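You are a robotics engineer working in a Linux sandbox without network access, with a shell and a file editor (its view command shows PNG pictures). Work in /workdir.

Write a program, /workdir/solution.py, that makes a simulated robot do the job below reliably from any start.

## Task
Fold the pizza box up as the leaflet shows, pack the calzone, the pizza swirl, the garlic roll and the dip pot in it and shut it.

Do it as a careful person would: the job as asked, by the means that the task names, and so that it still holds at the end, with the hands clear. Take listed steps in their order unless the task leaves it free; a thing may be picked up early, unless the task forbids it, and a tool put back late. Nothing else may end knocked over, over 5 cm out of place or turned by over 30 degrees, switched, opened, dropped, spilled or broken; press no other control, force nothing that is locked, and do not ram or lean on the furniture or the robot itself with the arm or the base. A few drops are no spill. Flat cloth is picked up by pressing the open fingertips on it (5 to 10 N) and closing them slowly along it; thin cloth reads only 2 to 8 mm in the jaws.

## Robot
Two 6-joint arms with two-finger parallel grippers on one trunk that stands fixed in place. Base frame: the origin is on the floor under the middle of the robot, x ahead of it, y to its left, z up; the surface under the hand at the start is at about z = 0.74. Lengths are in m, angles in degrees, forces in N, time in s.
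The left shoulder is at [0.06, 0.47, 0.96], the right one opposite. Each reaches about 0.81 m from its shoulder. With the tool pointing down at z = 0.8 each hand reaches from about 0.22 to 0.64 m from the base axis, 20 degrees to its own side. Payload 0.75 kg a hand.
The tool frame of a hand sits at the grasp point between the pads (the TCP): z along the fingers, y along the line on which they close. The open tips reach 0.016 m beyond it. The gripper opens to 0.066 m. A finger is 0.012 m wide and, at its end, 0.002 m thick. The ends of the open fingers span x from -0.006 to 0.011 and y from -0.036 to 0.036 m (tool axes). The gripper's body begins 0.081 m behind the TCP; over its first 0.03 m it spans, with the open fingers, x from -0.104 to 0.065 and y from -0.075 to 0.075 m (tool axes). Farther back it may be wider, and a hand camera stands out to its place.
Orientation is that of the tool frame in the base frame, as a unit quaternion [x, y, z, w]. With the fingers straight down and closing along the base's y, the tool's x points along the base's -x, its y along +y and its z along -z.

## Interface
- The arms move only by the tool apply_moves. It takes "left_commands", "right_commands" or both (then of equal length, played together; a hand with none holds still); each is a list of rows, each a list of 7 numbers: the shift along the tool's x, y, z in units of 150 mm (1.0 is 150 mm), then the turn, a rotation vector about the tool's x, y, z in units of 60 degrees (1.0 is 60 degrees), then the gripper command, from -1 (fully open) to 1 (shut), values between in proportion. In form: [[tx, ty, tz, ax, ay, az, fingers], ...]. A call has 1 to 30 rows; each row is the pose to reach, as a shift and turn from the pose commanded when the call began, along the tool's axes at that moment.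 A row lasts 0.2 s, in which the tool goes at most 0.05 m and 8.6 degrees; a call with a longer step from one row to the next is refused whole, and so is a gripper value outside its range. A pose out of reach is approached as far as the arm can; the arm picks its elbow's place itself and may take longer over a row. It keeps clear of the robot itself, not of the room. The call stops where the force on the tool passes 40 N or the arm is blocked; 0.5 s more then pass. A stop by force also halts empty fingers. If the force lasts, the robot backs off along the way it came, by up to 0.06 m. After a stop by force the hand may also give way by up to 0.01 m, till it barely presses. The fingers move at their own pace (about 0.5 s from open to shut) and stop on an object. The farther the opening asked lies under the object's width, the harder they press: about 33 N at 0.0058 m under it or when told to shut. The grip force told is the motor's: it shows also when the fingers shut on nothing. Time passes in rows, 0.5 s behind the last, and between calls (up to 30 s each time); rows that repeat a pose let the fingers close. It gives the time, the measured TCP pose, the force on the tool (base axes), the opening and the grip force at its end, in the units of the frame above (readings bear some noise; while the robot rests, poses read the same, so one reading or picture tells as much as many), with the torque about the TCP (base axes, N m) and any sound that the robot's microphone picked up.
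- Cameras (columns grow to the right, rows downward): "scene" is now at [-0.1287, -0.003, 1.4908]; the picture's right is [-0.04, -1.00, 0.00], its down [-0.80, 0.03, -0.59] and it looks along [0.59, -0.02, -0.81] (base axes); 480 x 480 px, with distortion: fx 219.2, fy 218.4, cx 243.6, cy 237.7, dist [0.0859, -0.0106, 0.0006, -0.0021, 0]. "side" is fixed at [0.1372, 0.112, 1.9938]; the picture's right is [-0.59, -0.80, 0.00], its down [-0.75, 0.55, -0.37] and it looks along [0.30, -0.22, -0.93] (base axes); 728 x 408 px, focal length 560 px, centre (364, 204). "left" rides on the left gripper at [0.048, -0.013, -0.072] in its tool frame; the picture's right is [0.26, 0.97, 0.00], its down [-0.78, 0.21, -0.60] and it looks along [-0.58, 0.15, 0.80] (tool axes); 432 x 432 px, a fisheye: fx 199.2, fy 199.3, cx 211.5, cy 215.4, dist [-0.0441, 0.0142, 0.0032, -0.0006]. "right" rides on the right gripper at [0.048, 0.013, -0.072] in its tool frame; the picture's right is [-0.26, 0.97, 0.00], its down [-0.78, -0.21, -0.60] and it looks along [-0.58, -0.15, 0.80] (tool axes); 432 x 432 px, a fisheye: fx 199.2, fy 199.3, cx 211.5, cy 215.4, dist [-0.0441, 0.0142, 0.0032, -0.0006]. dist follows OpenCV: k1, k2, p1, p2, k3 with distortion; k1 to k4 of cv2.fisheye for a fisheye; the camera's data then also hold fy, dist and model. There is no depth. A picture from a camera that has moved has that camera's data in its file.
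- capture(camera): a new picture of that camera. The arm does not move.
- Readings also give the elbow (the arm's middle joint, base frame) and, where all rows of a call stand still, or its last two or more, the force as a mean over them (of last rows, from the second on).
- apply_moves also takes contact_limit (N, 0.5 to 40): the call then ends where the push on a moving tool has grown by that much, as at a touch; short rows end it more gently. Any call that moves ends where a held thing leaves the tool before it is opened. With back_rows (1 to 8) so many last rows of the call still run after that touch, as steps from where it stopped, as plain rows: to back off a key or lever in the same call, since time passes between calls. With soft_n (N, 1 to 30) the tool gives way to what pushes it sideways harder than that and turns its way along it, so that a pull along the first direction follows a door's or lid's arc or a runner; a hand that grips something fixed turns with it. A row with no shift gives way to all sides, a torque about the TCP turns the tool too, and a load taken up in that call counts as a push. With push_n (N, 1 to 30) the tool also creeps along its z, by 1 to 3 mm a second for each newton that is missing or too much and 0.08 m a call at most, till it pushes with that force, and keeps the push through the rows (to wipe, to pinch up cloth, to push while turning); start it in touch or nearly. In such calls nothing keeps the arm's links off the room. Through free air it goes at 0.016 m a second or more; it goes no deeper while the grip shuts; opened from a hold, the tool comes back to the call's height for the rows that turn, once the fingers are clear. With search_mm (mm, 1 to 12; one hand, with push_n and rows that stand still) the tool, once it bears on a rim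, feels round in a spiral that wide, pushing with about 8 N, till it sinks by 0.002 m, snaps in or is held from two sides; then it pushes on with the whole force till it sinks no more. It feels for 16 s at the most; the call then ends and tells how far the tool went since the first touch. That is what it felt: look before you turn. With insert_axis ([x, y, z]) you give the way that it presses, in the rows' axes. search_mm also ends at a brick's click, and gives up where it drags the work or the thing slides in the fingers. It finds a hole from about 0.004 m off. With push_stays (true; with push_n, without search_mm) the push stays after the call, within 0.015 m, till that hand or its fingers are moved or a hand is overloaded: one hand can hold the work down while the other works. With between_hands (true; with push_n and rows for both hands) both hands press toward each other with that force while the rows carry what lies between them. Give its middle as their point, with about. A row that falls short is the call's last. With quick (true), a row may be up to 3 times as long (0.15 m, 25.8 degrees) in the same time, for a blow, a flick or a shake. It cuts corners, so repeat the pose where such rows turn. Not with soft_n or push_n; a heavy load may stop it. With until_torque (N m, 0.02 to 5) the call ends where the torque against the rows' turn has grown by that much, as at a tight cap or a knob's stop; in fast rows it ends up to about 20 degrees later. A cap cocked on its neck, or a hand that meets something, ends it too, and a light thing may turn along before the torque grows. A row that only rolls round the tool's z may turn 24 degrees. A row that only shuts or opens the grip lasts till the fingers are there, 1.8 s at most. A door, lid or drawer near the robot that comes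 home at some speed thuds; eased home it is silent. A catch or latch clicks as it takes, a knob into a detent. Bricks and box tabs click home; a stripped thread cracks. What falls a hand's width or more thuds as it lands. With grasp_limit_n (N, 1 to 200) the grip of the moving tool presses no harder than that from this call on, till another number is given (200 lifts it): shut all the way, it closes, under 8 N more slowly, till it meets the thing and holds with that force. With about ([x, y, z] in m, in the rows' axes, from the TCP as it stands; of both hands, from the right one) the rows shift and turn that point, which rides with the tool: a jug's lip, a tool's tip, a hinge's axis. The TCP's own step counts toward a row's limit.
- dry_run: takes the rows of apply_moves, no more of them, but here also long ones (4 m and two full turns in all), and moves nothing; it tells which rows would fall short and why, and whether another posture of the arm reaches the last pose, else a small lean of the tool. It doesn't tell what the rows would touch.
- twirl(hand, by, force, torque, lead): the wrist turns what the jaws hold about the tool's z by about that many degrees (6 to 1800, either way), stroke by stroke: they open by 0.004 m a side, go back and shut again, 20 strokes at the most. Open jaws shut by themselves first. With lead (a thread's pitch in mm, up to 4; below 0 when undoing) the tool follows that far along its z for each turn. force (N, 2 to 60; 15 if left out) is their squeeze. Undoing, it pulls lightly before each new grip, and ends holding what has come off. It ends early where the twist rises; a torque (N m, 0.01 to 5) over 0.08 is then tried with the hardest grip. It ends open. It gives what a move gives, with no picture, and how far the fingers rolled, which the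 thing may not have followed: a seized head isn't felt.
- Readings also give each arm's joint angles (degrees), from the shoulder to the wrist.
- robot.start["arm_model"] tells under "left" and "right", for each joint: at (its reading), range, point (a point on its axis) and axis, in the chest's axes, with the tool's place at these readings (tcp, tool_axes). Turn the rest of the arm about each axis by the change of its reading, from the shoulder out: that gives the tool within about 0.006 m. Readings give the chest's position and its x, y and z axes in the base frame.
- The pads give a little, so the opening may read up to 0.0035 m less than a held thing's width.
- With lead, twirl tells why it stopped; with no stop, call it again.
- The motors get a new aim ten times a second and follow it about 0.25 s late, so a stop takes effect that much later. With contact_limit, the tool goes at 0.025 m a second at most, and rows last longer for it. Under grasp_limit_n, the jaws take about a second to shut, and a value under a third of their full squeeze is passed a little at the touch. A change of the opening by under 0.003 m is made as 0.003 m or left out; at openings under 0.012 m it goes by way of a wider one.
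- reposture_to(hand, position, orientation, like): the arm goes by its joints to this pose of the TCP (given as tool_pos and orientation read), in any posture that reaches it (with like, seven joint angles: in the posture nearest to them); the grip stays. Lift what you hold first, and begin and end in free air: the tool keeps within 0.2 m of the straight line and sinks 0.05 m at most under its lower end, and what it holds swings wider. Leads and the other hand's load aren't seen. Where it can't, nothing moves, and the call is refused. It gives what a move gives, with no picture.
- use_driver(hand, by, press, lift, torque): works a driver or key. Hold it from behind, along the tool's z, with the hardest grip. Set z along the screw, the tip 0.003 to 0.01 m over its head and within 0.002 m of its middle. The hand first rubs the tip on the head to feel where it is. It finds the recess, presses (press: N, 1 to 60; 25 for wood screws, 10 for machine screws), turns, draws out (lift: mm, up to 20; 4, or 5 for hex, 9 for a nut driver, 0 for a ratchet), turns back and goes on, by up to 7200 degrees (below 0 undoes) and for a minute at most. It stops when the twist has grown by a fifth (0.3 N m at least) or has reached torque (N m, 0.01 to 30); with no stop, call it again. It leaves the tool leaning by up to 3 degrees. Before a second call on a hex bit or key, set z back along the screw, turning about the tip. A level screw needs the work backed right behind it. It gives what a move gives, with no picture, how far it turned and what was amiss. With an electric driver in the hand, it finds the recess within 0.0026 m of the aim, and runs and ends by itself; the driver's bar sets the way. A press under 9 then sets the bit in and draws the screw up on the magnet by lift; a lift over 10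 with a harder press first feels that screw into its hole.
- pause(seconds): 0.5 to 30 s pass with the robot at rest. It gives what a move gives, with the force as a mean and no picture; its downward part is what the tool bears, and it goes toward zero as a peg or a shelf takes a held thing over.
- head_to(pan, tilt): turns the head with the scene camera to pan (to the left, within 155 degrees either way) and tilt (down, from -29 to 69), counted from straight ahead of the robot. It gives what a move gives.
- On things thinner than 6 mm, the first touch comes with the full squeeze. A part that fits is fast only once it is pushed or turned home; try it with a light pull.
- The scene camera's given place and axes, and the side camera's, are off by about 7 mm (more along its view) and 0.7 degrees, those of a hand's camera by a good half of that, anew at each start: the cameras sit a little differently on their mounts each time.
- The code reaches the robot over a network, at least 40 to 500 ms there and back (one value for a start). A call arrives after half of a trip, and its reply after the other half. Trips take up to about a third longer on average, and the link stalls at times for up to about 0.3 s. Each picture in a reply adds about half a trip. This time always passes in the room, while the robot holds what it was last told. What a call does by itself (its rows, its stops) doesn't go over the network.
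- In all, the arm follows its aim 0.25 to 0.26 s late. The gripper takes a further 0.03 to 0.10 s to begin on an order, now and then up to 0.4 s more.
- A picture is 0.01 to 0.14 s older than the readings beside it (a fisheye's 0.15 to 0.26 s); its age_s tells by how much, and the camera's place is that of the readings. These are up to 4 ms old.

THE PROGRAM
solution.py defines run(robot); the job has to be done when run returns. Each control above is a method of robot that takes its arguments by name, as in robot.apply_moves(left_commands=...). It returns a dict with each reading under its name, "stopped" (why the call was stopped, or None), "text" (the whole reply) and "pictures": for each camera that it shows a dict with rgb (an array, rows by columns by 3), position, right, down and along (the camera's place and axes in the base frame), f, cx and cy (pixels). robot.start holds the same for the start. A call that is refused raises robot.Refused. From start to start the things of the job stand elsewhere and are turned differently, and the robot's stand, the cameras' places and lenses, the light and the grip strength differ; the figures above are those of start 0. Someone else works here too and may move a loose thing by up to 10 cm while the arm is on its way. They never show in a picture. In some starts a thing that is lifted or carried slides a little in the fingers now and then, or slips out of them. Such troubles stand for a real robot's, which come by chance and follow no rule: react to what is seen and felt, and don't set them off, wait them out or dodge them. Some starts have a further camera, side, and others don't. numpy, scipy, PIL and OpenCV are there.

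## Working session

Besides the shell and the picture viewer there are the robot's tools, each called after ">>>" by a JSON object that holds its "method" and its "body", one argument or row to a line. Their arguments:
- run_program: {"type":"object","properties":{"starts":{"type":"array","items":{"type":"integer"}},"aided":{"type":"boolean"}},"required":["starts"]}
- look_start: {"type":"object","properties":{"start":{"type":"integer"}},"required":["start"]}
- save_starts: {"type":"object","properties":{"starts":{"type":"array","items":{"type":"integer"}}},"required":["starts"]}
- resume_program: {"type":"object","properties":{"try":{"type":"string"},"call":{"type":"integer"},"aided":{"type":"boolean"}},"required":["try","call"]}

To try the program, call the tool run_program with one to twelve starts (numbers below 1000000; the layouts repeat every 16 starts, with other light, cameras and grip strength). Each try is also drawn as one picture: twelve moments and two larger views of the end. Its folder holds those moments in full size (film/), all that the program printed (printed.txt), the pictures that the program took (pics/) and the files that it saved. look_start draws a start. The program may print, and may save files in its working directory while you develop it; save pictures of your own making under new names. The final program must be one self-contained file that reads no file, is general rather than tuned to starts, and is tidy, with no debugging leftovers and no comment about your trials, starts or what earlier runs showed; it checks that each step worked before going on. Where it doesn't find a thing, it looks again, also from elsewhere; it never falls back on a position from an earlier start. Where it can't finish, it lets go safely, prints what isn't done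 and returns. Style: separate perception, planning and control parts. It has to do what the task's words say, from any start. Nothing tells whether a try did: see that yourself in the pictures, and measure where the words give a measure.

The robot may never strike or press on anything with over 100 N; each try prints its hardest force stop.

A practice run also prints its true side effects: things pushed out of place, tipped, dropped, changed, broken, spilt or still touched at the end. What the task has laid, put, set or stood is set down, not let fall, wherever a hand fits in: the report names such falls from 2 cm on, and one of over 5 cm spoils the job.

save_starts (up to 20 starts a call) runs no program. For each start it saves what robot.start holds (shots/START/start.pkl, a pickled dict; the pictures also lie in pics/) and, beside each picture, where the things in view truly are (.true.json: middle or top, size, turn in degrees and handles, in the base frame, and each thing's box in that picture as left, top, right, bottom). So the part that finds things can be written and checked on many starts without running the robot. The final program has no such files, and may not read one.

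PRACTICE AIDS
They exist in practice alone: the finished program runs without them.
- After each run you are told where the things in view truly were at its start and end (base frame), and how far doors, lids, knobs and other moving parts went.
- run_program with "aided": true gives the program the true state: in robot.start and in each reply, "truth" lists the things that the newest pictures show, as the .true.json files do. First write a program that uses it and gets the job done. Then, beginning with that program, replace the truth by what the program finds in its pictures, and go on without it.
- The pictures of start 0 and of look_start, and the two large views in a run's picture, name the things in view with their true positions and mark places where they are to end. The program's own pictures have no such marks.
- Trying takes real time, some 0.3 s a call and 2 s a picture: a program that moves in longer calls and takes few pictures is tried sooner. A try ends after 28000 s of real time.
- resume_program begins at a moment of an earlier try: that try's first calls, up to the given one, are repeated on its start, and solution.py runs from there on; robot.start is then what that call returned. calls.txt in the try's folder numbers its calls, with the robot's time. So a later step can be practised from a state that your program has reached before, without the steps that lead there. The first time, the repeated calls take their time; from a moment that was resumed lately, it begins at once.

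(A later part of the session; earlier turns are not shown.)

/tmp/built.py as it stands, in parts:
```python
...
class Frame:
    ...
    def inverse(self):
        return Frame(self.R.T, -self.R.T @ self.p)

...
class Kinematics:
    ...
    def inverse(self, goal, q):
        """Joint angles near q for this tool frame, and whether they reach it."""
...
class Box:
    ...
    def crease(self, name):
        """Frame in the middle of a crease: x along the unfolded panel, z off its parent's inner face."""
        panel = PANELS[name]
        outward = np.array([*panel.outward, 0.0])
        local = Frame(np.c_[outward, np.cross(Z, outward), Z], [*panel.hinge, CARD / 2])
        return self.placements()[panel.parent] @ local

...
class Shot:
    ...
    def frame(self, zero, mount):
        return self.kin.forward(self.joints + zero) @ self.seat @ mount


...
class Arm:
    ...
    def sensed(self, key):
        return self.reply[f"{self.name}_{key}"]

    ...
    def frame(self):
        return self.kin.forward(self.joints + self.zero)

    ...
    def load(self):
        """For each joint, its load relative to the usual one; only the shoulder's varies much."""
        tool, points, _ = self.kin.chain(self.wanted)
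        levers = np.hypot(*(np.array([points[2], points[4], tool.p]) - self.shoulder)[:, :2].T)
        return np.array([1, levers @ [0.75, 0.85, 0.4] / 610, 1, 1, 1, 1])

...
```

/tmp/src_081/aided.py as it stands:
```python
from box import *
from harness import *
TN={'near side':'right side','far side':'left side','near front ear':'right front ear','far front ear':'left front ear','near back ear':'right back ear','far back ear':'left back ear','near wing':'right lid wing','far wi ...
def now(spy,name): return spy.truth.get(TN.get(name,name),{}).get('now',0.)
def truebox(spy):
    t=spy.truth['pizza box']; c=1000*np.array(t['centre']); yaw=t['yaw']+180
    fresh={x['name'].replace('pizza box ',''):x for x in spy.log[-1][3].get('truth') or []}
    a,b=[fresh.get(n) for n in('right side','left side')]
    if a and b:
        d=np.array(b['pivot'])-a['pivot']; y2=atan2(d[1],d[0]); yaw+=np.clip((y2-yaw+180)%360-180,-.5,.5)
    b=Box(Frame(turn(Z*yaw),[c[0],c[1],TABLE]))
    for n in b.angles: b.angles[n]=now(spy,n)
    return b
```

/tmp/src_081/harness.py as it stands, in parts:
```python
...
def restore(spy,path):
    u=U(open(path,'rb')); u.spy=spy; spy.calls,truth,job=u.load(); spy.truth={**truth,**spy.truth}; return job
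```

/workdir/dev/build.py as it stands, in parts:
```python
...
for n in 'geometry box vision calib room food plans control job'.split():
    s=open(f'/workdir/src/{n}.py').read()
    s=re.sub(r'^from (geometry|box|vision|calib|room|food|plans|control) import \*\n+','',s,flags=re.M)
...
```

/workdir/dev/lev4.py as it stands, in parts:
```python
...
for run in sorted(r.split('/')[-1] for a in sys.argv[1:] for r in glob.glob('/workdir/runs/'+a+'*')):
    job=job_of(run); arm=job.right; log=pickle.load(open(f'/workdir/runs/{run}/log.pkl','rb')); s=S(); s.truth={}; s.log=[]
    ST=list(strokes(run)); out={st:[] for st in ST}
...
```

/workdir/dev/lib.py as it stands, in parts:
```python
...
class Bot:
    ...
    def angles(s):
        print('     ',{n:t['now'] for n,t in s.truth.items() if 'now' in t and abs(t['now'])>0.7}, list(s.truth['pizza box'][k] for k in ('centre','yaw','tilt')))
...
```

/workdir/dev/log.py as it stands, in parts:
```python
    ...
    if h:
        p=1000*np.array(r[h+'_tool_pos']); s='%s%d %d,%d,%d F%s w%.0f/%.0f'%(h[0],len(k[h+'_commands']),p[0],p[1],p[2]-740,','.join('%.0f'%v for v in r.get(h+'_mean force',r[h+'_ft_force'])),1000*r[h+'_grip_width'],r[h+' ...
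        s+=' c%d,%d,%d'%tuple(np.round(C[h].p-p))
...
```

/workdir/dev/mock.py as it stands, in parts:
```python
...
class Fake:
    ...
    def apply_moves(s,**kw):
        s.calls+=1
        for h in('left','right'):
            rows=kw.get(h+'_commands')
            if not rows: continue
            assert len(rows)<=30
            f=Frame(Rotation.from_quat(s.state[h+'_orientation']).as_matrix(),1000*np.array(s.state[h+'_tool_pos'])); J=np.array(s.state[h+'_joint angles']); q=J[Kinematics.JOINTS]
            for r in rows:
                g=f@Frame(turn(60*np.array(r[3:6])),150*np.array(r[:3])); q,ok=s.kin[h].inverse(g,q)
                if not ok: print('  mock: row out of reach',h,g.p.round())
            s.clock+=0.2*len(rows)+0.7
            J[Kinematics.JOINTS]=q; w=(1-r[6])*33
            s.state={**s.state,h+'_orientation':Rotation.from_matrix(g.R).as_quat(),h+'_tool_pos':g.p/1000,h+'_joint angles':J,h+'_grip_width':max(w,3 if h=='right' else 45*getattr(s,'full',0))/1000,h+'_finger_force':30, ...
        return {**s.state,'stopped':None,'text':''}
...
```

>>> {"method": "run_program", "body": {
  "starts": [49,51,52,54,55,57,58,59],
  "aided": true
}}

```text
start 49: the program ran to its end; ended at 2139 s after 1169 calls; force stops 0; side effects: none; picture: runs/083_start49/film.png
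truly, at the start (base frame, m): pizza box middle [0.437, -0.193, 0.741], turned 173.0 degrees; calzone middle [0.313, 0.108, 0.762], turned -78.0 degrees; pizza box inside top [0.437, -0.194, 0.743], turned 173.0 degrees; pizza swirl middle [0.392, 0.116, 0.76], turned -44.0 degrees; garlic roll middle [0.472, 0.125, 0.762], turned -84.0 degrees; dip pot middle [0.549, 0.134, 0.762], turned -74.0 degrees; cooling board middle [0.432, 0.121, 0.745], turned -84.0 degrees; folded class t-shirt middle [0.426, 0.323, 0.791], turned -90.0 degrees; pizza box right side middle [0.322, -0.179, 0.741], turned to 0.0 degrees (shut 90.0, open 0.0); folded class t-shirt middle [0.428, 0.33, 0.771], turned -89.0 degrees; folded class t-shirt middle [0.416, 0.324, 0.75], turned -91.0 degrees; pizza box right back ear middle [0.308, -0.298, 0.741], turned to 0.0 degrees (shut 90.0, open 0.0); pizza box back wall middle [0.422, -0.313, 0.741], turned to -0.0 degrees (shut 90.0, open 0.0); pizza box right front ear middle [0.338, -0.057, 0.741], turned to -0.0 degrees (shut 90.0, open 0.0); pizza box front wall middle [0.452, -0.073, 0.741], turned to -0.0 degrees (shut 90.0, open 0.0); pizza box wall top middle [0.455, -0.046, 0.741], turned to -0.0 degrees (shut 90.0, open 0.0)
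truly, at the end (base frame, m): pizza box middle [0.354, -0.075, 0.741], turned -169.0 degrees; calzone middle [0.313, -0.056, 0.755], turned -69.0 degrees; pizza box inside top [0.355, -0.076, 0.743], turned -169.0 degrees; pizza swirl middle [0.381, -0.028, 0.753], turned -66.0 degrees; garlic roll middle [0.4, -0.097, 0.755], turned -108.0 degrees; dip pot middle [0.333, -0.127, 0.755], turned -104.0 degrees; folded class t-shirt middle [0.426, 0.323, 0.791], turned -90.0 degrees; folded class t-shirt middle [0.428, 0.33, 0.771], turned -89.0 degrees; folded class t-shirt middle [0.416, 0.324, 0.75], turned -91.0 degrees; pizza box right back ear middle [0.308, -0.178, 0.766], turned to 90.0 degrees (shut 90.0, open 0.0); pizza box back wall middle [0.373, -0.17, 0.766], turned to 87.8 degrees (shut 90.0, open 0.0); pizza box left back ear middle [0.435, -0.154, 0.765], turned to 89.5 degrees (shut 90.0, open 0.0)
truly, parts that move: pizza box right side turns from 90 (shut) to 0 (open) degrees: 0 at the start, 0 to 154.6 on the way, 89.3 at the end; pizza box right back ear turns from 90 (shut) to 0 (open) degrees: 0 at the start, -53.3 to 161.6 on the way, 90 at the end; pizza box back wall turns from 90 (shut) to 0 (open) degrees: -0 at the start, -1 to 90.5 on the way, 87.8 at the end; pizza box right front ear turns from 90 (shut) to 0 (open) degrees: -0 at the start, -52.8 to 162.2 on the way, 89.6 at the end; pizza box front wall turns from 90 (shut) to 0 (open) degrees: -0 at the start, -2.2 to 90.8 on the way, 89.5 at the end; pizza box wall top turns from 90 (shut) to 0 (open) degrees: -0 at the start, -0.1 to 98.6 on the way, 81.3 at the end; pizza box left side turns from 90 (shut) to 0 (open) degrees: 0 at the start, 0 to 159.9 on the way, 90.1 at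 the end; pizza box inner wall turns from 90 (shut) to 0 (open) degrees: 0 at the start, 0 to 108.9 on the way, 97.8 at the end
LOST 1046
1169 t2138 END shut the lid  | nS=89 nBE=90 BW=88 nFE=90 FW=90 WT=81 fS=90 IW=98 fBE=90 FL=87 nW=90 LID=93 fW=90 fFE=90 box 354 -75 741 yaw 11 tilt 0
wall 1457

start 51: the program ran to its end; ended at 2209 s after 1218 calls; force stops 1, the hardest at 40 N; side effects: none; picture: runs/083_start51/film.png
truly, at the start (base frame, m): pizza box middle [0.374, -0.164, 0.741], turned 170.0 degrees; calzone middle [0.332, 0.126, 0.762], turned -81.0 degrees; pizza box inside top [0.374, -0.166, 0.743], turned 170.0 degrees; pizza swirl middle [0.412, 0.13, 0.76], turned -47.0 degrees; garlic roll middle [0.492, 0.135, 0.762], turned -87.0 degrees; dip pot middle [0.57, 0.139, 0.762], turned -77.0 degrees; pizza box front wall middle [0.395, -0.045, 0.741], turned to -0.0 degrees (shut 90.0, open 0.0); pizza box wall top middle [0.399, -0.018, 0.741], turned to -0.0 degrees (shut 90.0, open 0.0); pizza box right front ear middle [0.281, -0.024, 0.741], turned to -0.0 degrees (shut 90.0, open 0.0); pizza box right side middle [0.26, -0.144, 0.741], turned to 0.0 degrees (shut 90.0, open 0.0); pizza box inner wall middle [0.404, 0.009, 0.741], turned to 0.0 degrees (shut 90.0, open 0.0); pizza box left front ear middle [0.509, -0.063, 0.741], turned to -0.0 degrees (shut 90.0, open 0.0); pizza box left side middle [0.488, -0.184, 0.741], turned to 0.0 degrees (shut 90.0, open 0.0); pizza box back wall middle [0.353, -0.283, 0.741], turned to -0.0 degrees (shut 90.0, open 0.0); cooling board middle [0.452, 0.133, 0.745], turned -87.0 degrees; pizza box right back ear middle [0.24, -0.263, 0.741], turned to 0.0 degrees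 (shut 90.0, open 0.0)
truly, at the end (base frame, m): pizza box middle [0.338, -0.119, 0.741], turned -175.0 degrees; calzone middle [0.332, 0.126, 0.762], turned -81.0 degrees; pizza box inside top [0.338, -0.121, 0.743], turned -175.0 degrees; pizza swirl middle [0.412, 0.131, 0.76], turned -47.0 degrees; garlic roll middle [0.492, 0.135, 0.762], turned -87.0 degrees; dip pot middle [0.57, 0.139, 0.762], turned -77.0 degrees; pizza box lid flap middle [0.365, -0.398, 0.898], turned to 31.5 degrees (shut 90.0, open 0.0); pizza box lid middle [0.358, -0.328, 0.816], turned to 30.4 degrees (shut 90.0, open 0.0); pizza box right lid wing middle [0.27, -0.325, 0.832], turned to 87.9 degrees (shut 90.0, open 0.0); pizza box left lid wing middle [0.444, -0.309, 0.832], turned to 89.1 degrees (shut 90.0, open 0.0); folded class t-shirt middle [0.426, 0.323, 0.791], turned -90.0 degrees; folded class t-shirt middle [0.428, 0.33, 0.771], turned -89.0 degrees; folded class t-shirt middle [0.416, 0.324, 0.75], turned -91.0 degrees; pizza box back wall middle [0.35, -0.238, 0.747], turned to 13.3 degrees (shut 90.0, open 0.0); pizza box right back ear middle [0.282, -0.215, 0.766], turned to 95.9 degrees (shut 90.0, open 0.0); pizza box left back ear middle [0.411, -0.202, 0.766], turned to 96.6 degrees (shut 90.0, open 0.0)
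truly, parts that move: pizza box front wall turns from 90 (shut) to 0 (open) degrees: -0 at the start, -2 to 90.7 on the way, 89.5 at the end; pizza box wall top turns from 90 (shut) to 0 (open) degrees: -0 at the start, -0.2 to 97.8 on the way, 81.1 at the end; pizza box right front ear turns from 90 (shut) to 0 (open) degrees: -0 at the start, -66.7 to 160 on the way, 89.6 at the end; pizza box right side turns from 90 (shut) to 0 (open) degrees: 0 at the start, 0 to 158.7 on the way, 89.3 at the end; pizza box inner wall turns from 90 (shut) to 0 (open) degrees: 0 at the start, 0 to 109.2 on the way, 97.9 at the end; pizza box left front ear turns from 90 (shut) to 0 (open) degrees: -0 at the start, -27.8 to 161.2 on the way, 89.6 at the end; pizza box left side turns from 90 (shut) to 0 (open) degrees: 0 at the start, 0 to 148.1 on the way, 89.8 at the end; pizza box back wall turns from 90 (shut) to 0 (open) degrees: -0 at the start, -0.9 to 48.3 on the way, 13.3 at the end
FAIL fold up the near side 351 the right hand does not hold the card pinch
FAIL raise the lid 1173 the right arm stopped in row 1 (left hand): the force on the tool pass move
FAIL raise the lid 1201 the right hand does not hold the card check_pinch
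FAIL raise the lid 1218 the box is not where it was inspect
1218 t2208 END raise the lid  | FW=90 WT=81 nFE=90 nS=89 IW=98 fFE=90 fS=90 BW=13 nBE=96 FL=32 LID=30 fW=89 nW=88 fBE=97 box 338 -119 741 yaw 5 tilt 0
wall 1533

start 52: the program ran to its end; ended at 2425 s after 1311 calls; force stops 2, the hardest at 49 N; side effects: none; picture: runs/083_start52/film.png
truly, at the start (base frame, m): pizza box middle [0.343, -0.15, 0.741], turned 168.0 degrees; calzone middle [0.36, 0.154, 0.762], turned -87.0 degrees; pizza box inside top [0.342, -0.152, 0.743], turned 168.0 degrees; pizza swirl middle [0.44, 0.15, 0.76], turned -53.0 degrees; garlic roll middle [0.52, 0.145, 0.762], turned -93.0 degrees; dip pot middle [0.598, 0.141, 0.762], turned -83.0 degrees; pizza box front wall middle [0.368, -0.032, 0.741], turned to -0.0 degrees (shut 90.0, open 0.0); folded class t-shirt middle [0.426, 0.373, 0.791], turned -90.0 degrees; pizza box wall top middle [0.374, -0.006, 0.741], turned to -0.0 degrees (shut 90.0, open 0.0); pizza box right side middle [0.23, -0.126, 0.741], turned to 0.0 degrees (shut 90.0, open 0.0); pizza box right front ear middle [0.256, -0.006, 0.741], turned to -0.0 degrees (shut 90.0, open 0.0); pizza box inner wall middle [0.38, 0.021, 0.741], turned to 0.0 degrees (shut 90.0, open 0.0); folded class t-shirt middle [0.428, 0.38, 0.771], turned -89.0 degrees; cooling board middle [0.48, 0.147, 0.745], turned -93.0 degrees; pizza box left side middle [0.456, -0.175, 0.741], turned to 0.0 degrees (shut 90.0, open 0.0); folded class t-shirt middle [0.416, 0.374, 0.75], turned -91.0 degrees
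truly, at the end (base frame, m): pizza box middle [0.349, -0.061, 0.741], turned -175.0 degrees; calzone middle [0.307, -0.042, 0.755], turned -79.0 degrees; pizza box inside top [0.349, -0.063, 0.743], turned -175.0 degrees; pizza swirl middle [0.383, -0.019, 0.753], turned -88.0 degrees; garlic roll middle [0.389, -0.093, 0.755], turned -128.0 degrees; dip pot middle [0.324, -0.112, 0.755], turned -120.0 degrees; folded class t-shirt middle [0.426, 0.373, 0.791], turned -90.0 degrees; folded class t-shirt middle [0.428, 0.38, 0.771], turned -89.0 degrees; folded class t-shirt middle [0.416, 0.374, 0.75], turned -91.0 degrees; pizza box right back ear middle [0.292, -0.159, 0.766], turned to 90.4 degrees (shut 90.0, open 0.0); pizza box back wall middle [0.357, -0.158, 0.766], turned to 87.9 degrees (shut 90.0, open 0.0)
truly, parts that move: pizza box front wall turns from 90 (shut) to 0 (open) degrees: -0 at the start, -1.4 to 90.8 on the way, 89.5 at the end; pizza box wall top turns from 90 (shut) to 0 (open) degrees: -0 at the start, -0.1 to 98.3 on the way, 81.2 at the end; pizza box right side turns from 90 (shut) to 0 (open) degrees: 0 at the start, 0 to 158.4 on the way, 89.3 at the end; pizza box right front ear turns from 90 (shut) to 0 (open) degrees: -0 at the start, -65.9 to 161.4 on the way, 89.6 at the end; pizza box inner wall turns from 90 (shut) to 0 (open) degrees: 0 at the start, 0 to 109.4 on the way, 97.9 at the end; pizza box left side turns from 90 (shut) to 0 (open) degrees: 0 at the start, 0 to 148.6 on the way, 89.7 at the end; pizza box left front ear turns from 90 (shut) to 0 (open) degrees: -0 at the start, -30.2 to 162.9 on the way, 89.6 at the end; pizza box back wall turns from 90 (shut) to 0 (open) degrees: -0 at the start, -0.9 to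 90.5 on the way, 87.9 at the end
1311 t2425 END shut the lid  | FW=90 WT=81 nS=89 nFE=90 IW=98 fS=90 fFE=90 BW=88 FL=87 fW=90 LID=93 nW=89 fBE=90 nBE=90 box 349 -61 741 yaw 5 tilt 0
wall 1664

start 54: the program ran to its end; ended at 2317 s after 1280 calls; force stops 0; side effects: none; picture: runs/083_start54/film.png
truly, at the start (base frame, m): pizza box middle [0.443, -0.167, 0.741], turned 169.0 degrees; calzone middle [0.344, 0.174, 0.762], turned -82.0 degrees; pizza box inside top [0.442, -0.169, 0.743], turned 169.0 degrees; pizza swirl middle [0.424, 0.176, 0.76], turned -48.0 degrees; garlic roll middle [0.504, 0.179, 0.762], turned -88.0 degrees; dip pot middle [0.582, 0.182, 0.762], turned -78.0 degrees; cooling board middle [0.464, 0.178, 0.745], turned -88.0 degrees; pizza box right side middle [0.329, -0.144, 0.741], turned to 0.0 degrees (shut 90.0, open 0.0); pizza box right front ear middle [0.353, -0.024, 0.741], turned to -0.0 degrees (shut 90.0, open 0.0); pizza box inner wall middle [0.477, 0.005, 0.741], turned to 0.0 degrees (shut 90.0, open 0.0); pizza box wall top middle [0.472, -0.022, 0.741], turned to -0.0 degrees (shut 90.0, open 0.0); pizza box front wall middle [0.466, -0.049, 0.741], turned to -0.0 degrees (shut 90.0, open 0.0); pizza box right back ear middle [0.306, -0.262, 0.741], turned to 0.0 degrees (shut 90.0, open 0.0); folded class t-shirt middle [0.526, 0.373, 0.791], turned -90.0 degrees; folded class t-shirt middle [0.528, 0.38, 0.771], turned -89.0 degrees; folded class t-shirt middle [0.516, 0.374, 0.75], turned -91.0 degrees
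truly, at the end (base frame, m): pizza box middle [0.38, -0.041, 0.741], turned -172.0 degrees; calzone middle [0.342, -0.018, 0.755], turned -81.0 degrees; pizza box inside top [0.38, -0.043, 0.743], turned -172.0 degrees; pizza swirl middle [0.411, 0.004, 0.753], turned -81.0 degrees; garlic roll middle [0.421, -0.068, 0.755], turned -135.0 degrees; dip pot middle [0.354, -0.092, 0.755], turned -116.0 degrees; folded class t-shirt middle [0.526, 0.373, 0.791], turned -90.0 degrees; folded class t-shirt middle [0.528, 0.38, 0.771], turned -89.0 degrees; folded class t-shirt middle [0.516, 0.374, 0.75], turned -91.0 degrees; cooling board middle [0.464, 0.178, 0.745], turned -88.0 degrees; pizza box right back ear middle [0.329, -0.143, 0.766], turned to 89.7 degrees (shut 90.0, open 0.0)
truly, parts that move: pizza box right side turns from 90 (shut) to 0 (open) degrees: 0 at the start, 0 to 157 on the way, 89.2 at the end; pizza box right front ear turns from 90 (shut) to 0 (open) degrees: -0 at the start, -60.9 to 160.7 on the way, 89.6 at the end; pizza box inner wall turns from 90 (shut) to 0 (open) degrees: 0 at the start, 0 to 109.2 on the way, 98 at the end; pizza box wall top turns from 90 (shut) to 0 (open) degrees: -0 at the start, -0.1 to 97.6 on the way, 81 at the end; pizza box front wall turns from 90 (shut) to 0 (open) degrees: -0 at the start, -0.7 to 90.7 on the way, 89.5 at the end; pizza box right back ear turns from 90 (shut) to 0 (open) degrees: 0 at the start, -61.4 to 160.7 on the way, 89.7 at the end; pizza box back wall turns from 90 (shut) to 0 (open) degrees: -0 at the start, -1.4 to 90.5 on the way, 87.4 at the end; pizza box lid flap turns from 90 (shut) to 0 (open) degrees: 0 at the start, -9.9 to 123.6 on the way, 87 at the end
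1280 t2317 END shut the lid  | nS=89 nFE=90 IW=98 WT=81 FW=90 nBE=90 BW=87 FL=87 LID=93 nW=89 fW=90 fBE=89 fFE=90 fS=90 box 380 -41 741 yaw 8 tilt 0
wall 1621

start 55: the program ran to its end; ended at 2475 s after 1225 calls; force stops 2, the hardest at 42 N; side effects: none; picture: runs/083_start55/film.png
truly, at the start (base frame, m): pizza box middle [0.42, -0.207, 0.741], turned 151.0 degrees; calzone middle [0.326, 0.101, 0.762], turned -80.0 degrees; pizza box inside top [0.419, -0.208, 0.743], turned 151.0 degrees; pizza swirl middle [0.406, 0.107, 0.76], turned -46.0 degrees; garlic roll middle [0.486, 0.113, 0.762], turned -86.0 degrees; dip pot middle [0.564, 0.119, 0.762], turned -76.0 degrees; pizza box right side middle [0.318, -0.152, 0.741], turned to 0.0 degrees (shut 90.0, open 0.0); cooling board middle [0.446, 0.11, 0.745], turned -86.0 degrees; pizza box right front ear middle [0.377, -0.044, 0.741], turned to -0.0 degrees (shut 90.0, open 0.0); pizza box right back ear middle [0.261, -0.257, 0.741], turned to 0.0 degrees (shut 90.0, open 0.0); folded class t-shirt middle [0.476, 0.323, 0.791], turned -90.0 degrees; pizza box front wall middle [0.477, -0.101, 0.741], turned to -0.0 degrees (shut 90.0, open 0.0); pizza box back wall middle [0.362, -0.313, 0.741], turned to -0.0 degrees (shut 90.0, open 0.0); pizza box wall top middle [0.491, -0.077, 0.741], turned to -0.0 degrees (shut 90.0, open 0.0); folded class t-shirt middle [0.478, 0.33, 0.771], turned -89.0 degrees; pizza box inner wall middle [0.503, -0.053, 0.741], turned to 0.0 degrees (shut 90.0, open 0.0)
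truly, at the end (base frame, m): pizza box middle [0.348, -0.082, 0.741], turned -171.0 degrees; calzone middle [0.308, -0.068, 0.755], turned -97.0 degrees; pizza box inside top [0.349, -0.084, 0.743], turned -171.0 degrees; pizza swirl middle [0.374, -0.037, 0.753], turned -69.0 degrees; garlic roll middle [0.388, -0.107, 0.755], turned -111.0 degrees; dip pot middle [0.329, -0.135, 0.755], turned -107.0 degrees; folded class t-shirt middle [0.476, 0.323, 0.791], turned -90.0 degrees; folded class t-shirt middle [0.478, 0.33, 0.771], turned -89.0 degrees; folded class t-shirt middle [0.466, 0.324, 0.75], turned -91.0 degrees; pizza box right back ear middle [0.3, -0.185, 0.766], turned to 89.9 degrees (shut 90.0, open 0.0); pizza box back wall middle [0.364, -0.179, 0.766], turned to 87.6 degrees (shut 90.0, open 0.0); pizza box left back ear middle [0.427, -0.164, 0.765], turned to 89.5 degrees (shut 90.0, open 0.0)
truly, parts that move: pizza box right side turns from 90 (shut) to 0 (open) degrees: 0 at the start, 0 to 156.7 on the way, 89.2 at the end; pizza box right front ear turns from 90 (shut) to 0 (open) degrees: -0 at the start, -60.5 to 163 on the way, 89.6 at the end; pizza box right back ear turns from 90 (shut) to 0 (open) degrees: 0 at the start, -61 to 165.1 on the way, 89.9 at the end; pizza box front wall turns from 90 (shut) to 0 (open) degrees: -0 at the start, -3.2 to 91 on the way, 89.5 at the end; pizza box back wall turns from 90 (shut) to 0 (open) degrees: -0 at the start, -1 to 90.6 on the way, 87.6 at the end; pizza box wall top turns from 90 (shut) to 0 (open) degrees: -0 at the start, -0.2 to 98.2 on the way, 80.9 at the end; pizza box inner wall turns from 90 (shut) to 0 (open) degrees: 0 at the start, 0 to 106.9 on the way, 98.1 at the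 end; pizza box left lid wing turns from 90 (shut) to 0 (open) degrees: 0 at the start, 0 to 160.1 on the way, 91.2 at the end
1225 t2474 END shut the lid  | nS=89 nFE=90 nBE=90 FW=90 BW=88 WT=81 IW=98 fW=91 LID=93 FL=87 nW=88 fBE=90 fFE=90 fS=90 box 348 -82 741 yaw 9 tilt 0
wall 1644

start 57: the program ran to its end; ended at 2235 s after 1231 calls; force stops 1, the hardest at 42 N; side effects: none; picture: runs/083_start57/film.png
truly, at the start (base frame, m): pizza box middle [0.403, -0.21, 0.741], turned 172.0 degrees; calzone middle [0.349, 0.12, 0.762], turned -84.0 degrees; pizza box inside top [0.403, -0.211, 0.743], turned 172.0 degrees; pizza swirl middle [0.429, 0.12, 0.76], turned -50.0 degrees; garlic roll middle [0.509, 0.121, 0.762], turned -90.0 degrees; dip pot middle [0.587, 0.122, 0.762], turned -80.0 degrees; pizza box right side middle [0.289, -0.193, 0.741], turned to 0.0 degrees (shut 90.0, open 0.0); pizza box right front ear middle [0.307, -0.072, 0.741], turned to -0.0 degrees (shut 90.0, open 0.0); pizza box front wall middle [0.421, -0.09, 0.741], turned to -0.0 degrees (shut 90.0, open 0.0); pizza box wall top middle [0.425, -0.063, 0.741], turned to -0.0 degrees (shut 90.0, open 0.0); pizza box inner wall middle [0.429, -0.036, 0.741], turned to 0.0 degrees (shut 90.0, open 0.0); pizza box right back ear middle [0.272, -0.312, 0.741], turned to 0.0 degrees (shut 90.0, open 0.0); cooling board middle [0.469, 0.121, 0.745], turned -90.0 degrees; folded class t-shirt middle [0.426, 0.323, 0.791], turned -90.0 degrees; pizza box back wall middle [0.386, -0.329, 0.741], turned to -0.0 degrees (shut 90.0, open 0.0); pizza box left side middle [0.518, -0.226, 0.741], turned to 0.0 degrees (shut 90.0, open 0.0)
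truly, at the end (base frame, m): pizza box middle [0.339, -0.08, 0.741], turned -175.0 degrees; calzone middle [0.3, -0.061, 0.755], turned -82.0 degrees; pizza box inside top [0.339, -0.081, 0.743], turned -175.0 degrees; pizza swirl middle [0.373, -0.037, 0.753], turned -81.0 degrees; garlic roll middle [0.382, -0.111, 0.755], turned -122.0 degrees; dip pot middle [0.313, -0.129, 0.755], turned -117.0 degrees; folded class t-shirt middle [0.426, 0.323, 0.791], turned -90.0 degrees; folded class t-shirt middle [0.428, 0.33, 0.771], turned -89.0 degrees; folded class t-shirt middle [0.416, 0.324, 0.75], turned -91.0 degrees; pizza box back wall middle [0.347, -0.177, 0.766], turned to 87.5 degrees (shut 90.0, open 0.0); pizza box right back ear middle [0.282, -0.178, 0.766], turned to 89.4 degrees (shut 90.0, open 0.0); pizza box left back ear middle [0.41, -0.167, 0.765], turned to 89.4 degrees (shut 90.0, open 0.0)
truly, parts that move: pizza box right side turns from 90 (shut) to 0 (open) degrees: 0 at the start, 0 to 159.9 on the way, 89.6 at the end; pizza box right front ear turns from 90 (shut) to 0 (open) degrees: -0 at the start, -70.7 to 162.2 on the way, 89.6 at the end; pizza box front wall turns from 90 (shut) to 0 (open) degrees: -0 at the start, -2.2 to 90.7 on the way, 89.5 at the end; pizza box wall top turns from 90 (shut) to 0 (open) degrees: -0 at the start, -0.1 to 98.4 on the way, 81.5 at the end; pizza box inner wall turns from 90 (shut) to 0 (open) degrees: 0 at the start, 0 to 109.3 on the way, 97.5 at the end; pizza box right back ear turns from 90 (shut) to 0 (open) degrees: 0 at the start, -71.2 to 160.5 on the way, 89.4 at the end; pizza box back wall turns from 90 (shut) to 0 (open) degrees: -0 at the start, -1.1 to 90.6 on the way, 87.5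 at the end; pizza box left side turns from 90 (shut) to 0 (open) degrees: 0 at the start, 0 to 153.3 on the way, 90.2 at the end
FAIL fold the far wing 692 the right arm stopped in row 11 (right hand): the force on the tool pa move
1231 t2235 END shut the lid  | nS=90 nFE=90 FW=90 WT=82 IW=98 nBE=89 BW=88 fS=90 LID=94 FL=86 nW=90 fW=91 fBE=89 fFE=90 box 339 -80 741 yaw 5 tilt 0
wall 1510

start 58: the program ran to its end; ended at 974 s after 642 calls; force stops 2, the hardest at 40 N; side effects: none; picture: runs/083_start58/film.png
truly, at the start (base frame, m): pizza box middle [0.366, -0.257, 0.741], turned -176.0 degrees; calzone middle [0.264, 0.057, 0.762], turned -87.0 degrees; pizza box inside top [0.366, -0.259, 0.743], turned -176.0 degrees; pizza swirl middle [0.344, 0.053, 0.76], turned -53.0 degrees; garlic roll middle [0.424, 0.05, 0.762], turned -93.0 degrees; dip pot middle [0.501, 0.046, 0.762], turned -83.0 degrees; pizza box leaflet middle [0.614, -0.323, 0.873], turned -85.0 degrees; pizza box back wall middle [0.374, -0.378, 0.741], turned to -0.0 degrees (shut 90.0, open 0.0); pizza box left back ear middle [0.489, -0.37, 0.741], turned to 0.0 degrees (shut 90.0, open 0.0); pizza box left side middle [0.482, -0.25, 0.741], turned to 0.0 degrees (shut 90.0, open 0.0); pizza box lid middle [0.381, -0.493, 0.741], turned to 0.0 degrees (shut 90.0, open 0.0); pizza box right back ear middle [0.259, -0.385, 0.741], turned to 0.0 degrees (shut 90.0, open 0.0); pizza box left lid wing middle [0.487, -0.49, 0.741], turned to 0.0 degrees (shut 90.0, open 0.0); pizza box right side middle [0.251, -0.265, 0.741], turned to 0.0 degrees (shut 90.0, open 0.0); pizza box front wall middle [0.359, -0.137, 0.741], turned to -0.0 degrees (shut 90.0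, open 0.0); pizza box left front ear middle [0.474, -0.128, 0.741], turned to -0.0 degrees (shut 90.0, open 0.0)
truly, at the end (base frame, m): pizza box middle [0.293, -0.323, 0.741], turned -173.0 degrees; calzone middle [0.264, 0.057, 0.762], turned -87.0 degrees; pizza box inside top [0.294, -0.325, 0.743], turned -173.0 degrees; pizza swirl middle [0.344, 0.053, 0.76], turned -53.0 degrees; garlic roll middle [0.424, 0.05, 0.762], turned -93.0 degrees; dip pot middle [0.501, 0.046, 0.762], turned -83.0 degrees; pizza box left back ear middle [0.413, -0.429, 0.761], turned to 0.1 degrees (shut 90.0, open 0.0); pizza box back wall middle [0.309, -0.443, 0.742], turned to 0.0 degrees (shut 90.0, open 0.0); pizza box lid middle [0.323, -0.557, 0.742], turned to -0.0 degrees (shut 90.0, open 0.0); pizza box left lid wing middle [0.429, -0.547, 0.742], turned to 0.1 degrees (shut 90.0, open 0.0); pizza box right back ear middle [0.194, -0.457, 0.742], turned to 0.3 degrees (shut 90.0, open 0.0); pizza box right lid wing middle [0.219, -0.574, 0.742], turned to 0.2 degrees (shut 90.0, open 0.0); folded class t-shirt middle [0.376, 0.273, 0.791], turned -90.0 degrees; pizza box left side middle [0.398, -0.31, 0.761], turned to 53.7 degrees (shut 90.0, open 0.0); folded class t-shirt middle [0.378, 0.28, 0.771], turned -89.0 degrees; pizza box lid flap middle [0.337, -0.667, 0.741], turned to -0.0 degrees (shut 90.0, open 0.0)
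truly, parts that move: pizza box back wall turns from 90 (shut) to 0 (open) degrees: -0 at the start, -0 to 0.2 on the way, 0 at the end; pizza box left back ear turns from 90 (shut) to 0 (open) degrees: 0 at the start, 0 to 0.2 on the way, 0.1 at the end; pizza box left side turns from 90 (shut) to 0 (open) degrees: 0 at the start, 0 to 101.6 on the way, 53.7 at the end; pizza box lid turns from 90 (shut) to 0 (open) degrees: 0 at the start, 0 to 0 on the way, -0 at the end; pizza box right back ear turns from 90 (shut) to 0 (open) degrees: 0 at the start, 0 to 0.3 on the way, 0.3 at the end; pizza box left lid wing turns from 90 (shut) to 0 (open) degrees: 0 at the start, 0 to 0.1 on the way, 0.1 at the end; pizza box right side turns from 90 (shut) to 0 (open) degrees: 0 at the start, 0 to 0.4 on the way, 0.4 at the end; pizza box front wall turns from 90 (shut) to 0 (open) degrees: -0 at the start, -0 to 0.2 on the way, 0 at the end
FAIL fold up the far side 488 the far side does not come up prise
FAIL fold up the far side 506 the right arm stopped in row 4 (right hand): the force on the tool pas approach
FAIL fold up the far side 639 the right arm stopped in row 12 (right hand): the force on the tool pa move
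642 t974 END fold up the far side  | fS=54 box 293 -323 741 yaw 7 tilt 0
wall 614

start 59: the program ran to its end; ended at 2568 s after 1430 calls; force stops 1, the hardest at 40 N; side effects: none; picture: runs/083_start59/film.png
truly, at the start (base frame, m): pizza box middle [0.296, -0.194, 0.741], turned -160.0 degrees; calzone middle [0.294, 0.088, 0.762], turned -91.0 degrees; pizza box inside top [0.297, -0.196, 0.743], turned -160.0 degrees; pizza swirl middle [0.373, 0.078, 0.76], turned -57.0 degrees; garlic roll middle [0.452, 0.068, 0.762], turned -97.0 degrees; dip pot middle [0.53, 0.057, 0.762], turned -87.0 degrees; cooling board middle [0.413, 0.073, 0.745], turned -97.0 degrees; folded class t-shirt middle [0.376, 0.273, 0.791], turned -90.0 degrees; pizza box left front ear middle [0.364, -0.04, 0.741], turned to -0.0 degrees (shut 90.0, open 0.0); pizza box inner wall middle [0.237, -0.03, 0.741], turned to 0.0 degrees (shut 90.0, open 0.0); folded class t-shirt middle [0.378, 0.28, 0.771], turned -89.0 degrees; pizza box wall top middle [0.246, -0.055, 0.741], turned to -0.0 degrees (shut 90.0, open 0.0); folded class t-shirt middle [0.366, 0.274, 0.75], turned -91.0 degrees; pizza box front wall middle [0.255, -0.081, 0.741], turned to -0.0 degrees (shut 90.0, open 0.0); pizza box back wall middle [0.337, -0.308, 0.741], turned to -0.0 degrees (shut 90.0, open 0.0); pizza box left side middle [0.405, -0.155, 0.741], turned to 0.0 degrees (shut 90.0, open 0.0)
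truly, at the end (base frame, m): pizza box middle [0.323, -0.101, 0.741], turned -175.0 degrees; calzone middle [0.284, -0.082, 0.755], turned -85.0 degrees; pizza box inside top [0.323, -0.103, 0.743], turned -175.0 degrees; pizza swirl middle [0.356, -0.059, 0.753], turned -82.0 degrees; garlic roll middle [0.363, -0.13, 0.755], turned -120.0 degrees; dip pot middle [0.296, -0.15, 0.755], turned -117.0 degrees; folded class t-shirt middle [0.376, 0.273, 0.791], turned -90.0 degrees; folded class t-shirt middle [0.378, 0.28, 0.771], turned -89.0 degrees; folded class t-shirt middle [0.366, 0.274, 0.75], turned -91.0 degrees; pizza box back wall middle [0.331, -0.198, 0.766], turned to 87.5 degrees (shut 90.0, open 0.0); pizza box left back ear middle [0.395, -0.189, 0.766], turned to 89.4 degrees (shut 90.0, open 0.0); pizza box leaflet middle [0.654, -0.308, 0.873], turned -77.0 degrees
truly, parts that move: pizza box left front ear turns from 90 (shut) to 0 (open) degrees: -0 at the start, -37.4 to 162 on the way, 89.6 at the end; pizza box inner wall turns from 90 (shut) to 0 (open) degrees: 0 at the start, 0 to 105.5 on the way, 97.9 at the end; pizza box wall top turns from 90 (shut) to 0 (open) degrees: -0 at the start, -0.1 to 98.1 on the way, 81.2 at the end; pizza box front wall turns from 90 (shut) to 0 (open) degrees: -0 at the start, -0.9 to 90.8 on the way, 89.5 at the end; pizza box back wall turns from 90 (shut) to 0 (open) degrees: -0 at the start, -0.7 to 90.5 on the way, 87.5 at the end; pizza box left side turns from 90 (shut) to 0 (open) degrees: 0 at the start, 0 to 150.3 on the way, 89.5 at the end; pizza box left back ear turns from 90 (shut) to 0 (open) degrees: 0 at the start, -37.9 to 163.7 on the way, 89.4 at the end; pizza box right side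 turns from 90 (shut) to 0 (open) degrees: 0 at the start, 0 to 148.8 on the way, 89.3 at the end
1430 t2568 END shut the lid  | fFE=90 IW=98 WT=81 FW=90 BW=88 fS=90 fBE=89 nS=89 nBE=90 LID=93 nW=89 FL=87 fW=91 nFE=90 box 323 -101 741 yaw 5 tilt 0
wall 1716
```

```bash
cd /workdir; sed -n '/^\(11[2-9][0-9]\|12[0-9][0-9]\) /p' runs/083_start51/detail.txt | cut -c1-200 | tail -22; python dev/log.py 083_start51 1150 1175 | cut -c1-170
```

```text
1133 t2057 lever from 1115 FL 44>109>60 d 3 5 0
1139 t2072 look 2 at [474. -50. -18.] moved [1.2 8.8 0.7] err [ 0.  -4.  -0.5] FL 60(+7) 
1139 t2072 station LidLift [474.  -54.  -18.5] -> [ 333. -160.    2.]
1142 t2077 look 1 at [474.  -50.  -18.1] moved [-0.   4.   0.3] err [ 0.5 -1.2  0.6] 
1158 t2104 look 1 at [ 334.  -158.     2.5] moved [1.  2.  0.5] err [-2.4 -0.1  0.1] 
1166 t2114 look 1 at [ 334.  -158.     2.5] moved [ 2.4  0.1 -0.1] err [ 0.3 -3.8 -0.1] 
1173 STOP stopped in row 1 (left hand): the force on the tool passed its limit at 40 N (the readings are from after the 
1173 t2123 FAIL raise the lid the right arm stopped in row 1 (left hand): the force on the tool passed its limit at 40 N (the readings are from after the stop); the commanded pose is now the measured 
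1182 t2140 look 1 at [ 334.  -151.     2.8] moved [-0.3 10.8  0.4] err [-4.1  0.3  0.5] 
1190 t2150 look 1 at [ 334.  -151.     2.8] moved [ 4.1 -0.3 -0.5] err [ 0.6 -1.9  0. ] 
1201 t2170 FAIL raise the lid the right hand does not hold the card ['lift_lid', 'check_pinch'] FW=91 WT=81 nFE=91 nS=89 IW=98 fFE=91 fS=90 BW=45 nBE=98 FL=57 LID=71 fW=89 nW=88 fBE=84 box 338 -131 74
1203 TEXT left hand out of reach, approached as far as the arm can: row 1 (row 1: the arm would meet the other arm; shor
1204 TEXT left hand out of reach, approached as far as the arm can: row 1 (row 1: the arm would meet the other arm; shor
1218 t2208 FAIL raise the lid the box is not where it was ['lift_lid', 'prise', 'inspect'] FW=90 WT=81 nFE=90 nS=89 IW=98 fFE=90 fS=90 BW=13 nBE=96 FL=32 LID=30 fW=89 nW=88 fBE=97 box 338 -119 741 yaw
1150 r2 424,-156,51 F8,6,-4 w2/32 c-1,-4,-6 FW=90 WT=80 nFE=90 nS=89 IW=99 fFE=90 fS=90 nBE=85 FL=60 fW=89 nW=88 fBE=84 box=332,-160,742,y3,t0 
1151 r2 426,-157,54 F-8,-5,2 w2/32 c-1,-3,-14 BW=-1 box=334,-162,744,y3,t1 
1152 r2 427,-154,50 F-4,-2,4 w2/32 c-2,-3,-15 BW=0 box=334,-158,742,y3,t0 
1153 r5 428,-154,51 F-3,-1,3 w24/0 c-3,-3,-15 
1154 r4 426,-177,108 F9,6,-4 w24/0 c-1,-3,-6 
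1155 r17 326,-492,299 F8,-1,2 w66/0 c5,3,1 FL=59 
1156 l17 305,-122,138 F-6,9,2 w0/23 c3,-1,-2 
1157 pause0.5 
1159 l2 307,-121,101 F1,-2,3 w0/23 c1,2,-9 
1160 l4 309,-121,29 F-5,9,5 w0/23 c2,-1,-3 
1161 l2 313,-121,29 F-7,12,5 w0/23 c4,0,-3 
1162 l2 314,-121,30 F8,-13,-7 w0/23 c0,-3,10 
1163 l6 313,-121,22 F-3,4,13 w0/23 c-7,11,-28 
1164 r5 346,-444,133 F1,-0,4 w66/0 c2,-2,-6 box=334,-158,742,y2,t0 
1165 pause0.5 
1167 r5 352,-501,66 F-7,2,3 w26/0 c5,-9,-1 
1168 r2 354,-509,68 F-3,-2,-6 w26/0 c8,-8,5 
1169 r2 355,-510,69 F7,-2,-4 w26/0 c1,-6,3 
1170 r4 361,-510,39 F-1,-14,11 w28/6 c-6,12,-7 FL=29 box=335,-157,741,y3,t0 
1171 r2 361,-507,43 F6,-18,8 w28/6 c-9,16,-7 FL=35 
1172 r2 360,-507,42 F1,-18,14 w28/8 c-16,21,-12 FL=34 box=335,-156,741,y3,t0 
1173 r10 354,-503,37 F0,1,-5 w9/0 c0,0,0 FL=47 box=334,-150,741,y3,t0 STOP
1174 l4 317,-124,36 F1,-2,-5 w0/23 c-5,4,-14 box=334,-151,741,y3,t0 
1175 l6 315,-87,127 F6,-12,-4 w0/23 c-2,6,-19 
```

```bash
cd /workdir; grep "lever from\|FAIL\|station\|STOP" runs/083_start58/detail.txt | cut -c1-170; for s in 49 51 52 54 55 57 59; do echo "== $s"; grep "lever from" runs/083_start$s/detail.txt | awk '{printf "%s %s | ", $6,$7}'; echo; done
```

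```text
69 t108 station Lever [ 365.9 -262.     2.9] -> [ 313.  -333.     2.9]
107 t162 lever from 83 fS 0>26>6 d -1 0 0
140 t208 lever from 116 fS 6>34>11 d 0 0 0
173 t255 lever from 149 fS 11>39>15 d -1 0 0
199 t294 lever from 182 fS 15>40>16 d -6 -2 0
225 t333 lever from 208 fS 16>43>18 d -8 -1 0
251 t372 lever from 234 fS 18>45>20 d -7 -1 -0
257 t385 station Lever [ 299.  -324.9    6. ] -> [ 313. -327.    6.]
288 t425 lever from 271 fS 20>46>21 d -5 0 -0
314 t464 lever from 297 fS 21>46>22 d -6 0 -0
340 t503 lever from 323 fS 22>49>23 d -7 0 -0
346 t517 station Lever [ 296.7 -325.9    5.1] -> [ 313.  -326.     5.1]
377 t558 lever from 360 fS 23>52>25 d -8 0 0
403 t597 lever from 386 fS 25>54>27 d -6 -1 -0
409 t611 station Lever [ 297.5 -324.9    4.9] -> [ 313.  -326.     4.9]
438 t650 lever from 423 fS 27>56>28 d -7 -2 0
464 t690 lever from 447 fS 28>57>29 d -8 0 -0
488 t728 lever from 473 fS 29>60>31 d -5 -1 0
488 t728 FAIL fold up the far side the far side does not come up ['fold_up', 'prise'] fS=31 box 296 -324 742 yaw 5 tilt 0
497 t748 station Lever [ 294.9 -327.5    4.5] -> [ 313.  -326.     4.5]
506 STOP stopped in row 4 (right hand): the force on the tool passed its limit at 40 N (the readings are from after the
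506 t759 FAIL fold up the far side the right arm stopped in row 4 (right hand): the force on the tool passed its limit at 40 N (the readings are from after the stop); the
529 t795 lever from 512 fS 31>61>32 d -5 -1 -0
555 t835 lever from 538 fS 32>63>34 d -5 2 0
581 t878 lever from 564 fS 34>98>48 d -7 -1 1
587 t892 station Lever [ 294.7 -323.9    5.1] -> [ 313.  -326.     5.1]
618 t931 lever from 601 fS 48>102>54 d -4 0 0
639 STOP stopped in row 12 (right hand): the force on the tool passed its limit at 40 N (the readings are from after th
639 t966 FAIL fold up the far side the right arm stopped in row 12 (right hand): the force on the tool passed its limit at 40 N (the readings are from after the stop); th
== 49
fS 0>39>17 | fS 17>55>28 | fS 28>70>38 | fS 38>110>60 | nS 0>40>18 | nS 18>59>31 | nS 31>118>68 | fW 0>25>8 | fW 8>59>31 | fW 31>116>61 | nW 0>49>24 | nW 24>82>45 | nW 45>126>72 | FL 1>50>25 | FL 25>76>38 | FL 38>133>72 | 
== 51
fS 0>44>20 | fS 20>62>33 | fS 33>99>53 | nS 0>40>18 | nS 18>59>31 | nS 31>92>46 | nS 20>63>31 | nS 31>115>65 | fW 0>50>25 | fW 25>82>45 | fW 45>127>72 | nW 1>10>0 | nW 0>45>22 | nW 22>71>39 | nW 39>120>69 | FL 1>32>13 | FL 13>60>31 | FL 31>78>44 | FL 44>62>44 | FL 44>109>60 | 
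== 52
fS 0>43>20 | fS 20>60>32 | fS 32>83>41 | fS 41>118>67 | nS 0>40>18 | nS 18>58>30 | nS 30>75>37 | nS 37>117>67 | fW 0>50>25 | fW 25>56>30 | fW 30>113>58 | nW 0>48>24 | nW 24>79>42 | nW 42>123>71 | FL 0>50>25 | FL 25>85>44 | FL 44>74>44 | FL 44>73>44 | FL 44>78>44 | FL 44>74>44 | FL 44>126>69 | 
== 54
fS 0>37>16 | fS 16>47>23 | fS 23>55>28 | fS 28>114>66 | nS 0>41>18 | nS 18>59>32 | nS 32>116>66 | fW 0>36>14 | fW 14>45>20 | fW 20>44>22 | fW 22>51>25 | fW 25>59>32 | fW 32>120>69 | nW 0>45>21 | nW 21>68>37 | nW 37>117>68 | FL 0>49>24 | FL 24>82>41 | FL 41>70>41 | FL 41>114>62 | 
== 55
fS 0>42>20 | fS 20>56>29 | fS 29>66>36 | fS 36>121>70 | nS 0>8>0 | nS 0>9>0 | nS 0>41>19 | nS 19>62>33 | nS 33>119>68 | fW 0>49>25 | fW 25>73>41 | fW 41>107>60 | nW 0>48>24 | nW 24>73>40 | nW 40>122>70 | FL 0>47>23 | FL 23>74>41 | FL 41>142>76 | FL 76>83>76 | 
== 57
fS 0>42>20 | fS 20>61>32 | fS 32>94>47 | fS 47>112>62 | nS 0>41>19 | nS 19>59>31 | nS 31>82>41 | nS 41>120>69 | fW 0>48>24 | fW 24>97>53 | nW 0>49>24 | nW 24>74>41 | nW 41>120>70 | FL 1>47>23 | FL 23>71>39 | FL 39>128>74 | FL 74>144>81 | 
== 59
fS 0>36>12 | fS 12>49>21 | fS 21>58>28 | fS 28>62>32 | fS 32>111>59 | nS 0>3>0 | nS 0>35>15 | nS 15>57>29 | nS 29>103>51 | fW 0>33>10 | fW 10>43>17 | fW 17>48>22 | fW 22>53>25 | fW 25>56>27 | fW 27>58>29 | fW 29>58>30 | fW 30>64>33 | fW 33>104>56 | nW 1>47>23 | nW 23>73>40 | nW 40>119>69 | FL 1>46>22 | FL 22>63>34 | FL 34>138>75 | 
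```

```bash
cd /workdir; cat > dev/tips.py <<'EOF'
"""tips.py RUN ck first last hand crease : calibrated fingertips in a crease's frame (true box)"""
import sys,pickle; sys.path.insert(0,'/workdir/src')
from devjob import *
run,ck,a,b,h,name=sys.argv[1:7]; a,b=int(a),int(b)
log=pickle.load(open(f'/workdir/runs/{run}/log.pkl','rb'))
class S: truth={}; calls=0; log=[]
sp=S(); job,_=restore(sp,f'/workdir/runs/{run}/ck_{ck}.pkl'); arm=getattr(job,h); sp.truth={}
for c,n,k,r in log:
    for t in r.get('truth') or []: sp.truth[t['name'].replace('pizza box ','')]=t
    sp.log=[(c,n,k,r)]
    if a<=c<=b and h+'_commands' in k:
        arm.reply=r; t=truebox(sp); cr=t.crease(name).inverse() if name!='base' else t.frame.inverse()
        print(c,cr(arm.tip(1)).round(),cr(arm.tip(-1)).round(),'z',(cr.R@arm.frame.R[:,2]*100).round(),'F',(cr.R@arm.force).round(),'w%.0f/%.0f'%(arm.width,arm.sensed('finger_force')),'ang %.0f'%t.angles.get(name,0))
EOF
python dev/tips.py 083_start51 10 1164 1173 right flap;  python dev/tips.py 083_start51 10 1188 1201 right flap; echo; grep -n "done raise\|FL" runs/083_start52/detail.txt | tail -12 | cut -c1-120 | head -5
```

```text
1164 [-72.  -3. 115.] [ -6.  -3. 114.] z [  -2.    1. -100.] F [0. 1. 4.] w66/0 ang 59
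1167 [ 0. -3. 52.] [25. -3. 44.] z [-30.  -0. -95.] F [-3. -7.  3.] w26/0 ang 59
1168 [ 9. -1. 53.] [34. -1. 46.] z [-26.  -1. -96.] F [ 2. -3. -6.] w26/0 ang 59
1169 [10.  0. 55.] [35.  0. 48.] z [-26.   0. -97.] F [ 3.  7. -4.] w26/0 ang 59
1170 [ 9.  3. 26.] [36.  3. 18.] z [-27.   4. -96.] F [14. -2. 11.] w28/6 ang 29
1171 [ 7.  3. 29.] [34.  3. 22.] z [-25.   4. -97.] F [18.  5.  8.] w28/6 ang 35
1172 [ 7.  3. 28.] [35.  2. 21.] z [-24.   3. -97.] F [18.  0. 14.] w28/8 ang 34
1173 [19. -3. 21.] [28. -3. 19.] z [-24.   0. -97.] F [-1.  0. -5.] w9/0 ang 47
1188 [-66.   7. 115.] [  0.   8. 118.] z [   3.    1. -100.] F [1. 2. 3.] w66/0 ang 47
1191 [12.  4. 55.] [36.  4. 48.] z [-25.   0. -97.] F [-3. -8.  2.] w25/0 ang 47
1192 [ 9.  3. 56.] [33.  3. 49.] z [-26.  -0. -97.] F [ 3.  7. -4.] w25/0 ang 47
1193 [ 8.  1. 54.] [33.  1. 47.] z [-26.  -0. -97.] F [ 3.  8. -4.] w25/0 ang 47
1194 [12.  2. 24.] [37.  2. 18.] z [-25.   0. -97.] F [2. 3. 7.] w25/0 ang 31
1195 [ 6. -2. 21.] [30. -2. 14.] z [-26.   0. -97.] F [1. 0. 3.] w25/0 ang 46
1196 [ 8. -3. 22.] [33. -3. 15.] z [-25.  -1. -97.] F [-1. -1. -6.] w25/0 ang 46
1197 [14. -3. 25.] [18. -3. 24.] z [-26.   0. -97.] F [1. 1. 7.] w4/32 ang 63
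1198 [  2.  -3. 113.] [  4.  -3. 113.] z [-25.  -0. -97.] F [ 1.  0. -5.] w2/32 ang 57
1199 [25. -1. 15.] [26. -1. 14.] z [-84.  -1. -54.] F [-0. -8. -6.] w2/32 ang 34
1200 [-32.  -1. 147.] [-30.  -1. 146.] z [-66.  -0. -75.] F [ 2. -8. -8.] w2/32 ang 6
1201 [19. -1. 42.] [20. -1. 32.] z [-100.   -3.   -6.] F [ -1.  -9. -17.] w10/32 ang 57

123:1062 t1993 look 2 at [391. -43.   5.] moved [ 1.9  3.7 -0.5] err [ 0.1 -0.   0.8] FL 69(+7) 
128:1110 t2103 FW=90 WT=81 nS=90 nFE=90 IW=98 fS=90 fFE=90 BW=42 FL=74 fW=90 LID=13 nW=89 fBE=85 nBE=90 box 346 -165 741
129:1110 t2103 done raise the lid
131:1114 t2115 look 1 at [ 346. -165.    8.] moved [-0.  -0.2 -0.3] err [ 0.2  2.1 -0. ] BW 42(-21) LID 13(+17) FL 74(-0
132:1129 t2142 look 1 at [353.  -62.    5.6] moved [ 0.  -2.  -0.4] err [-0.   1.1  0.2] BW 41(+0) LID 14(-2) FL 74(-0) 
```

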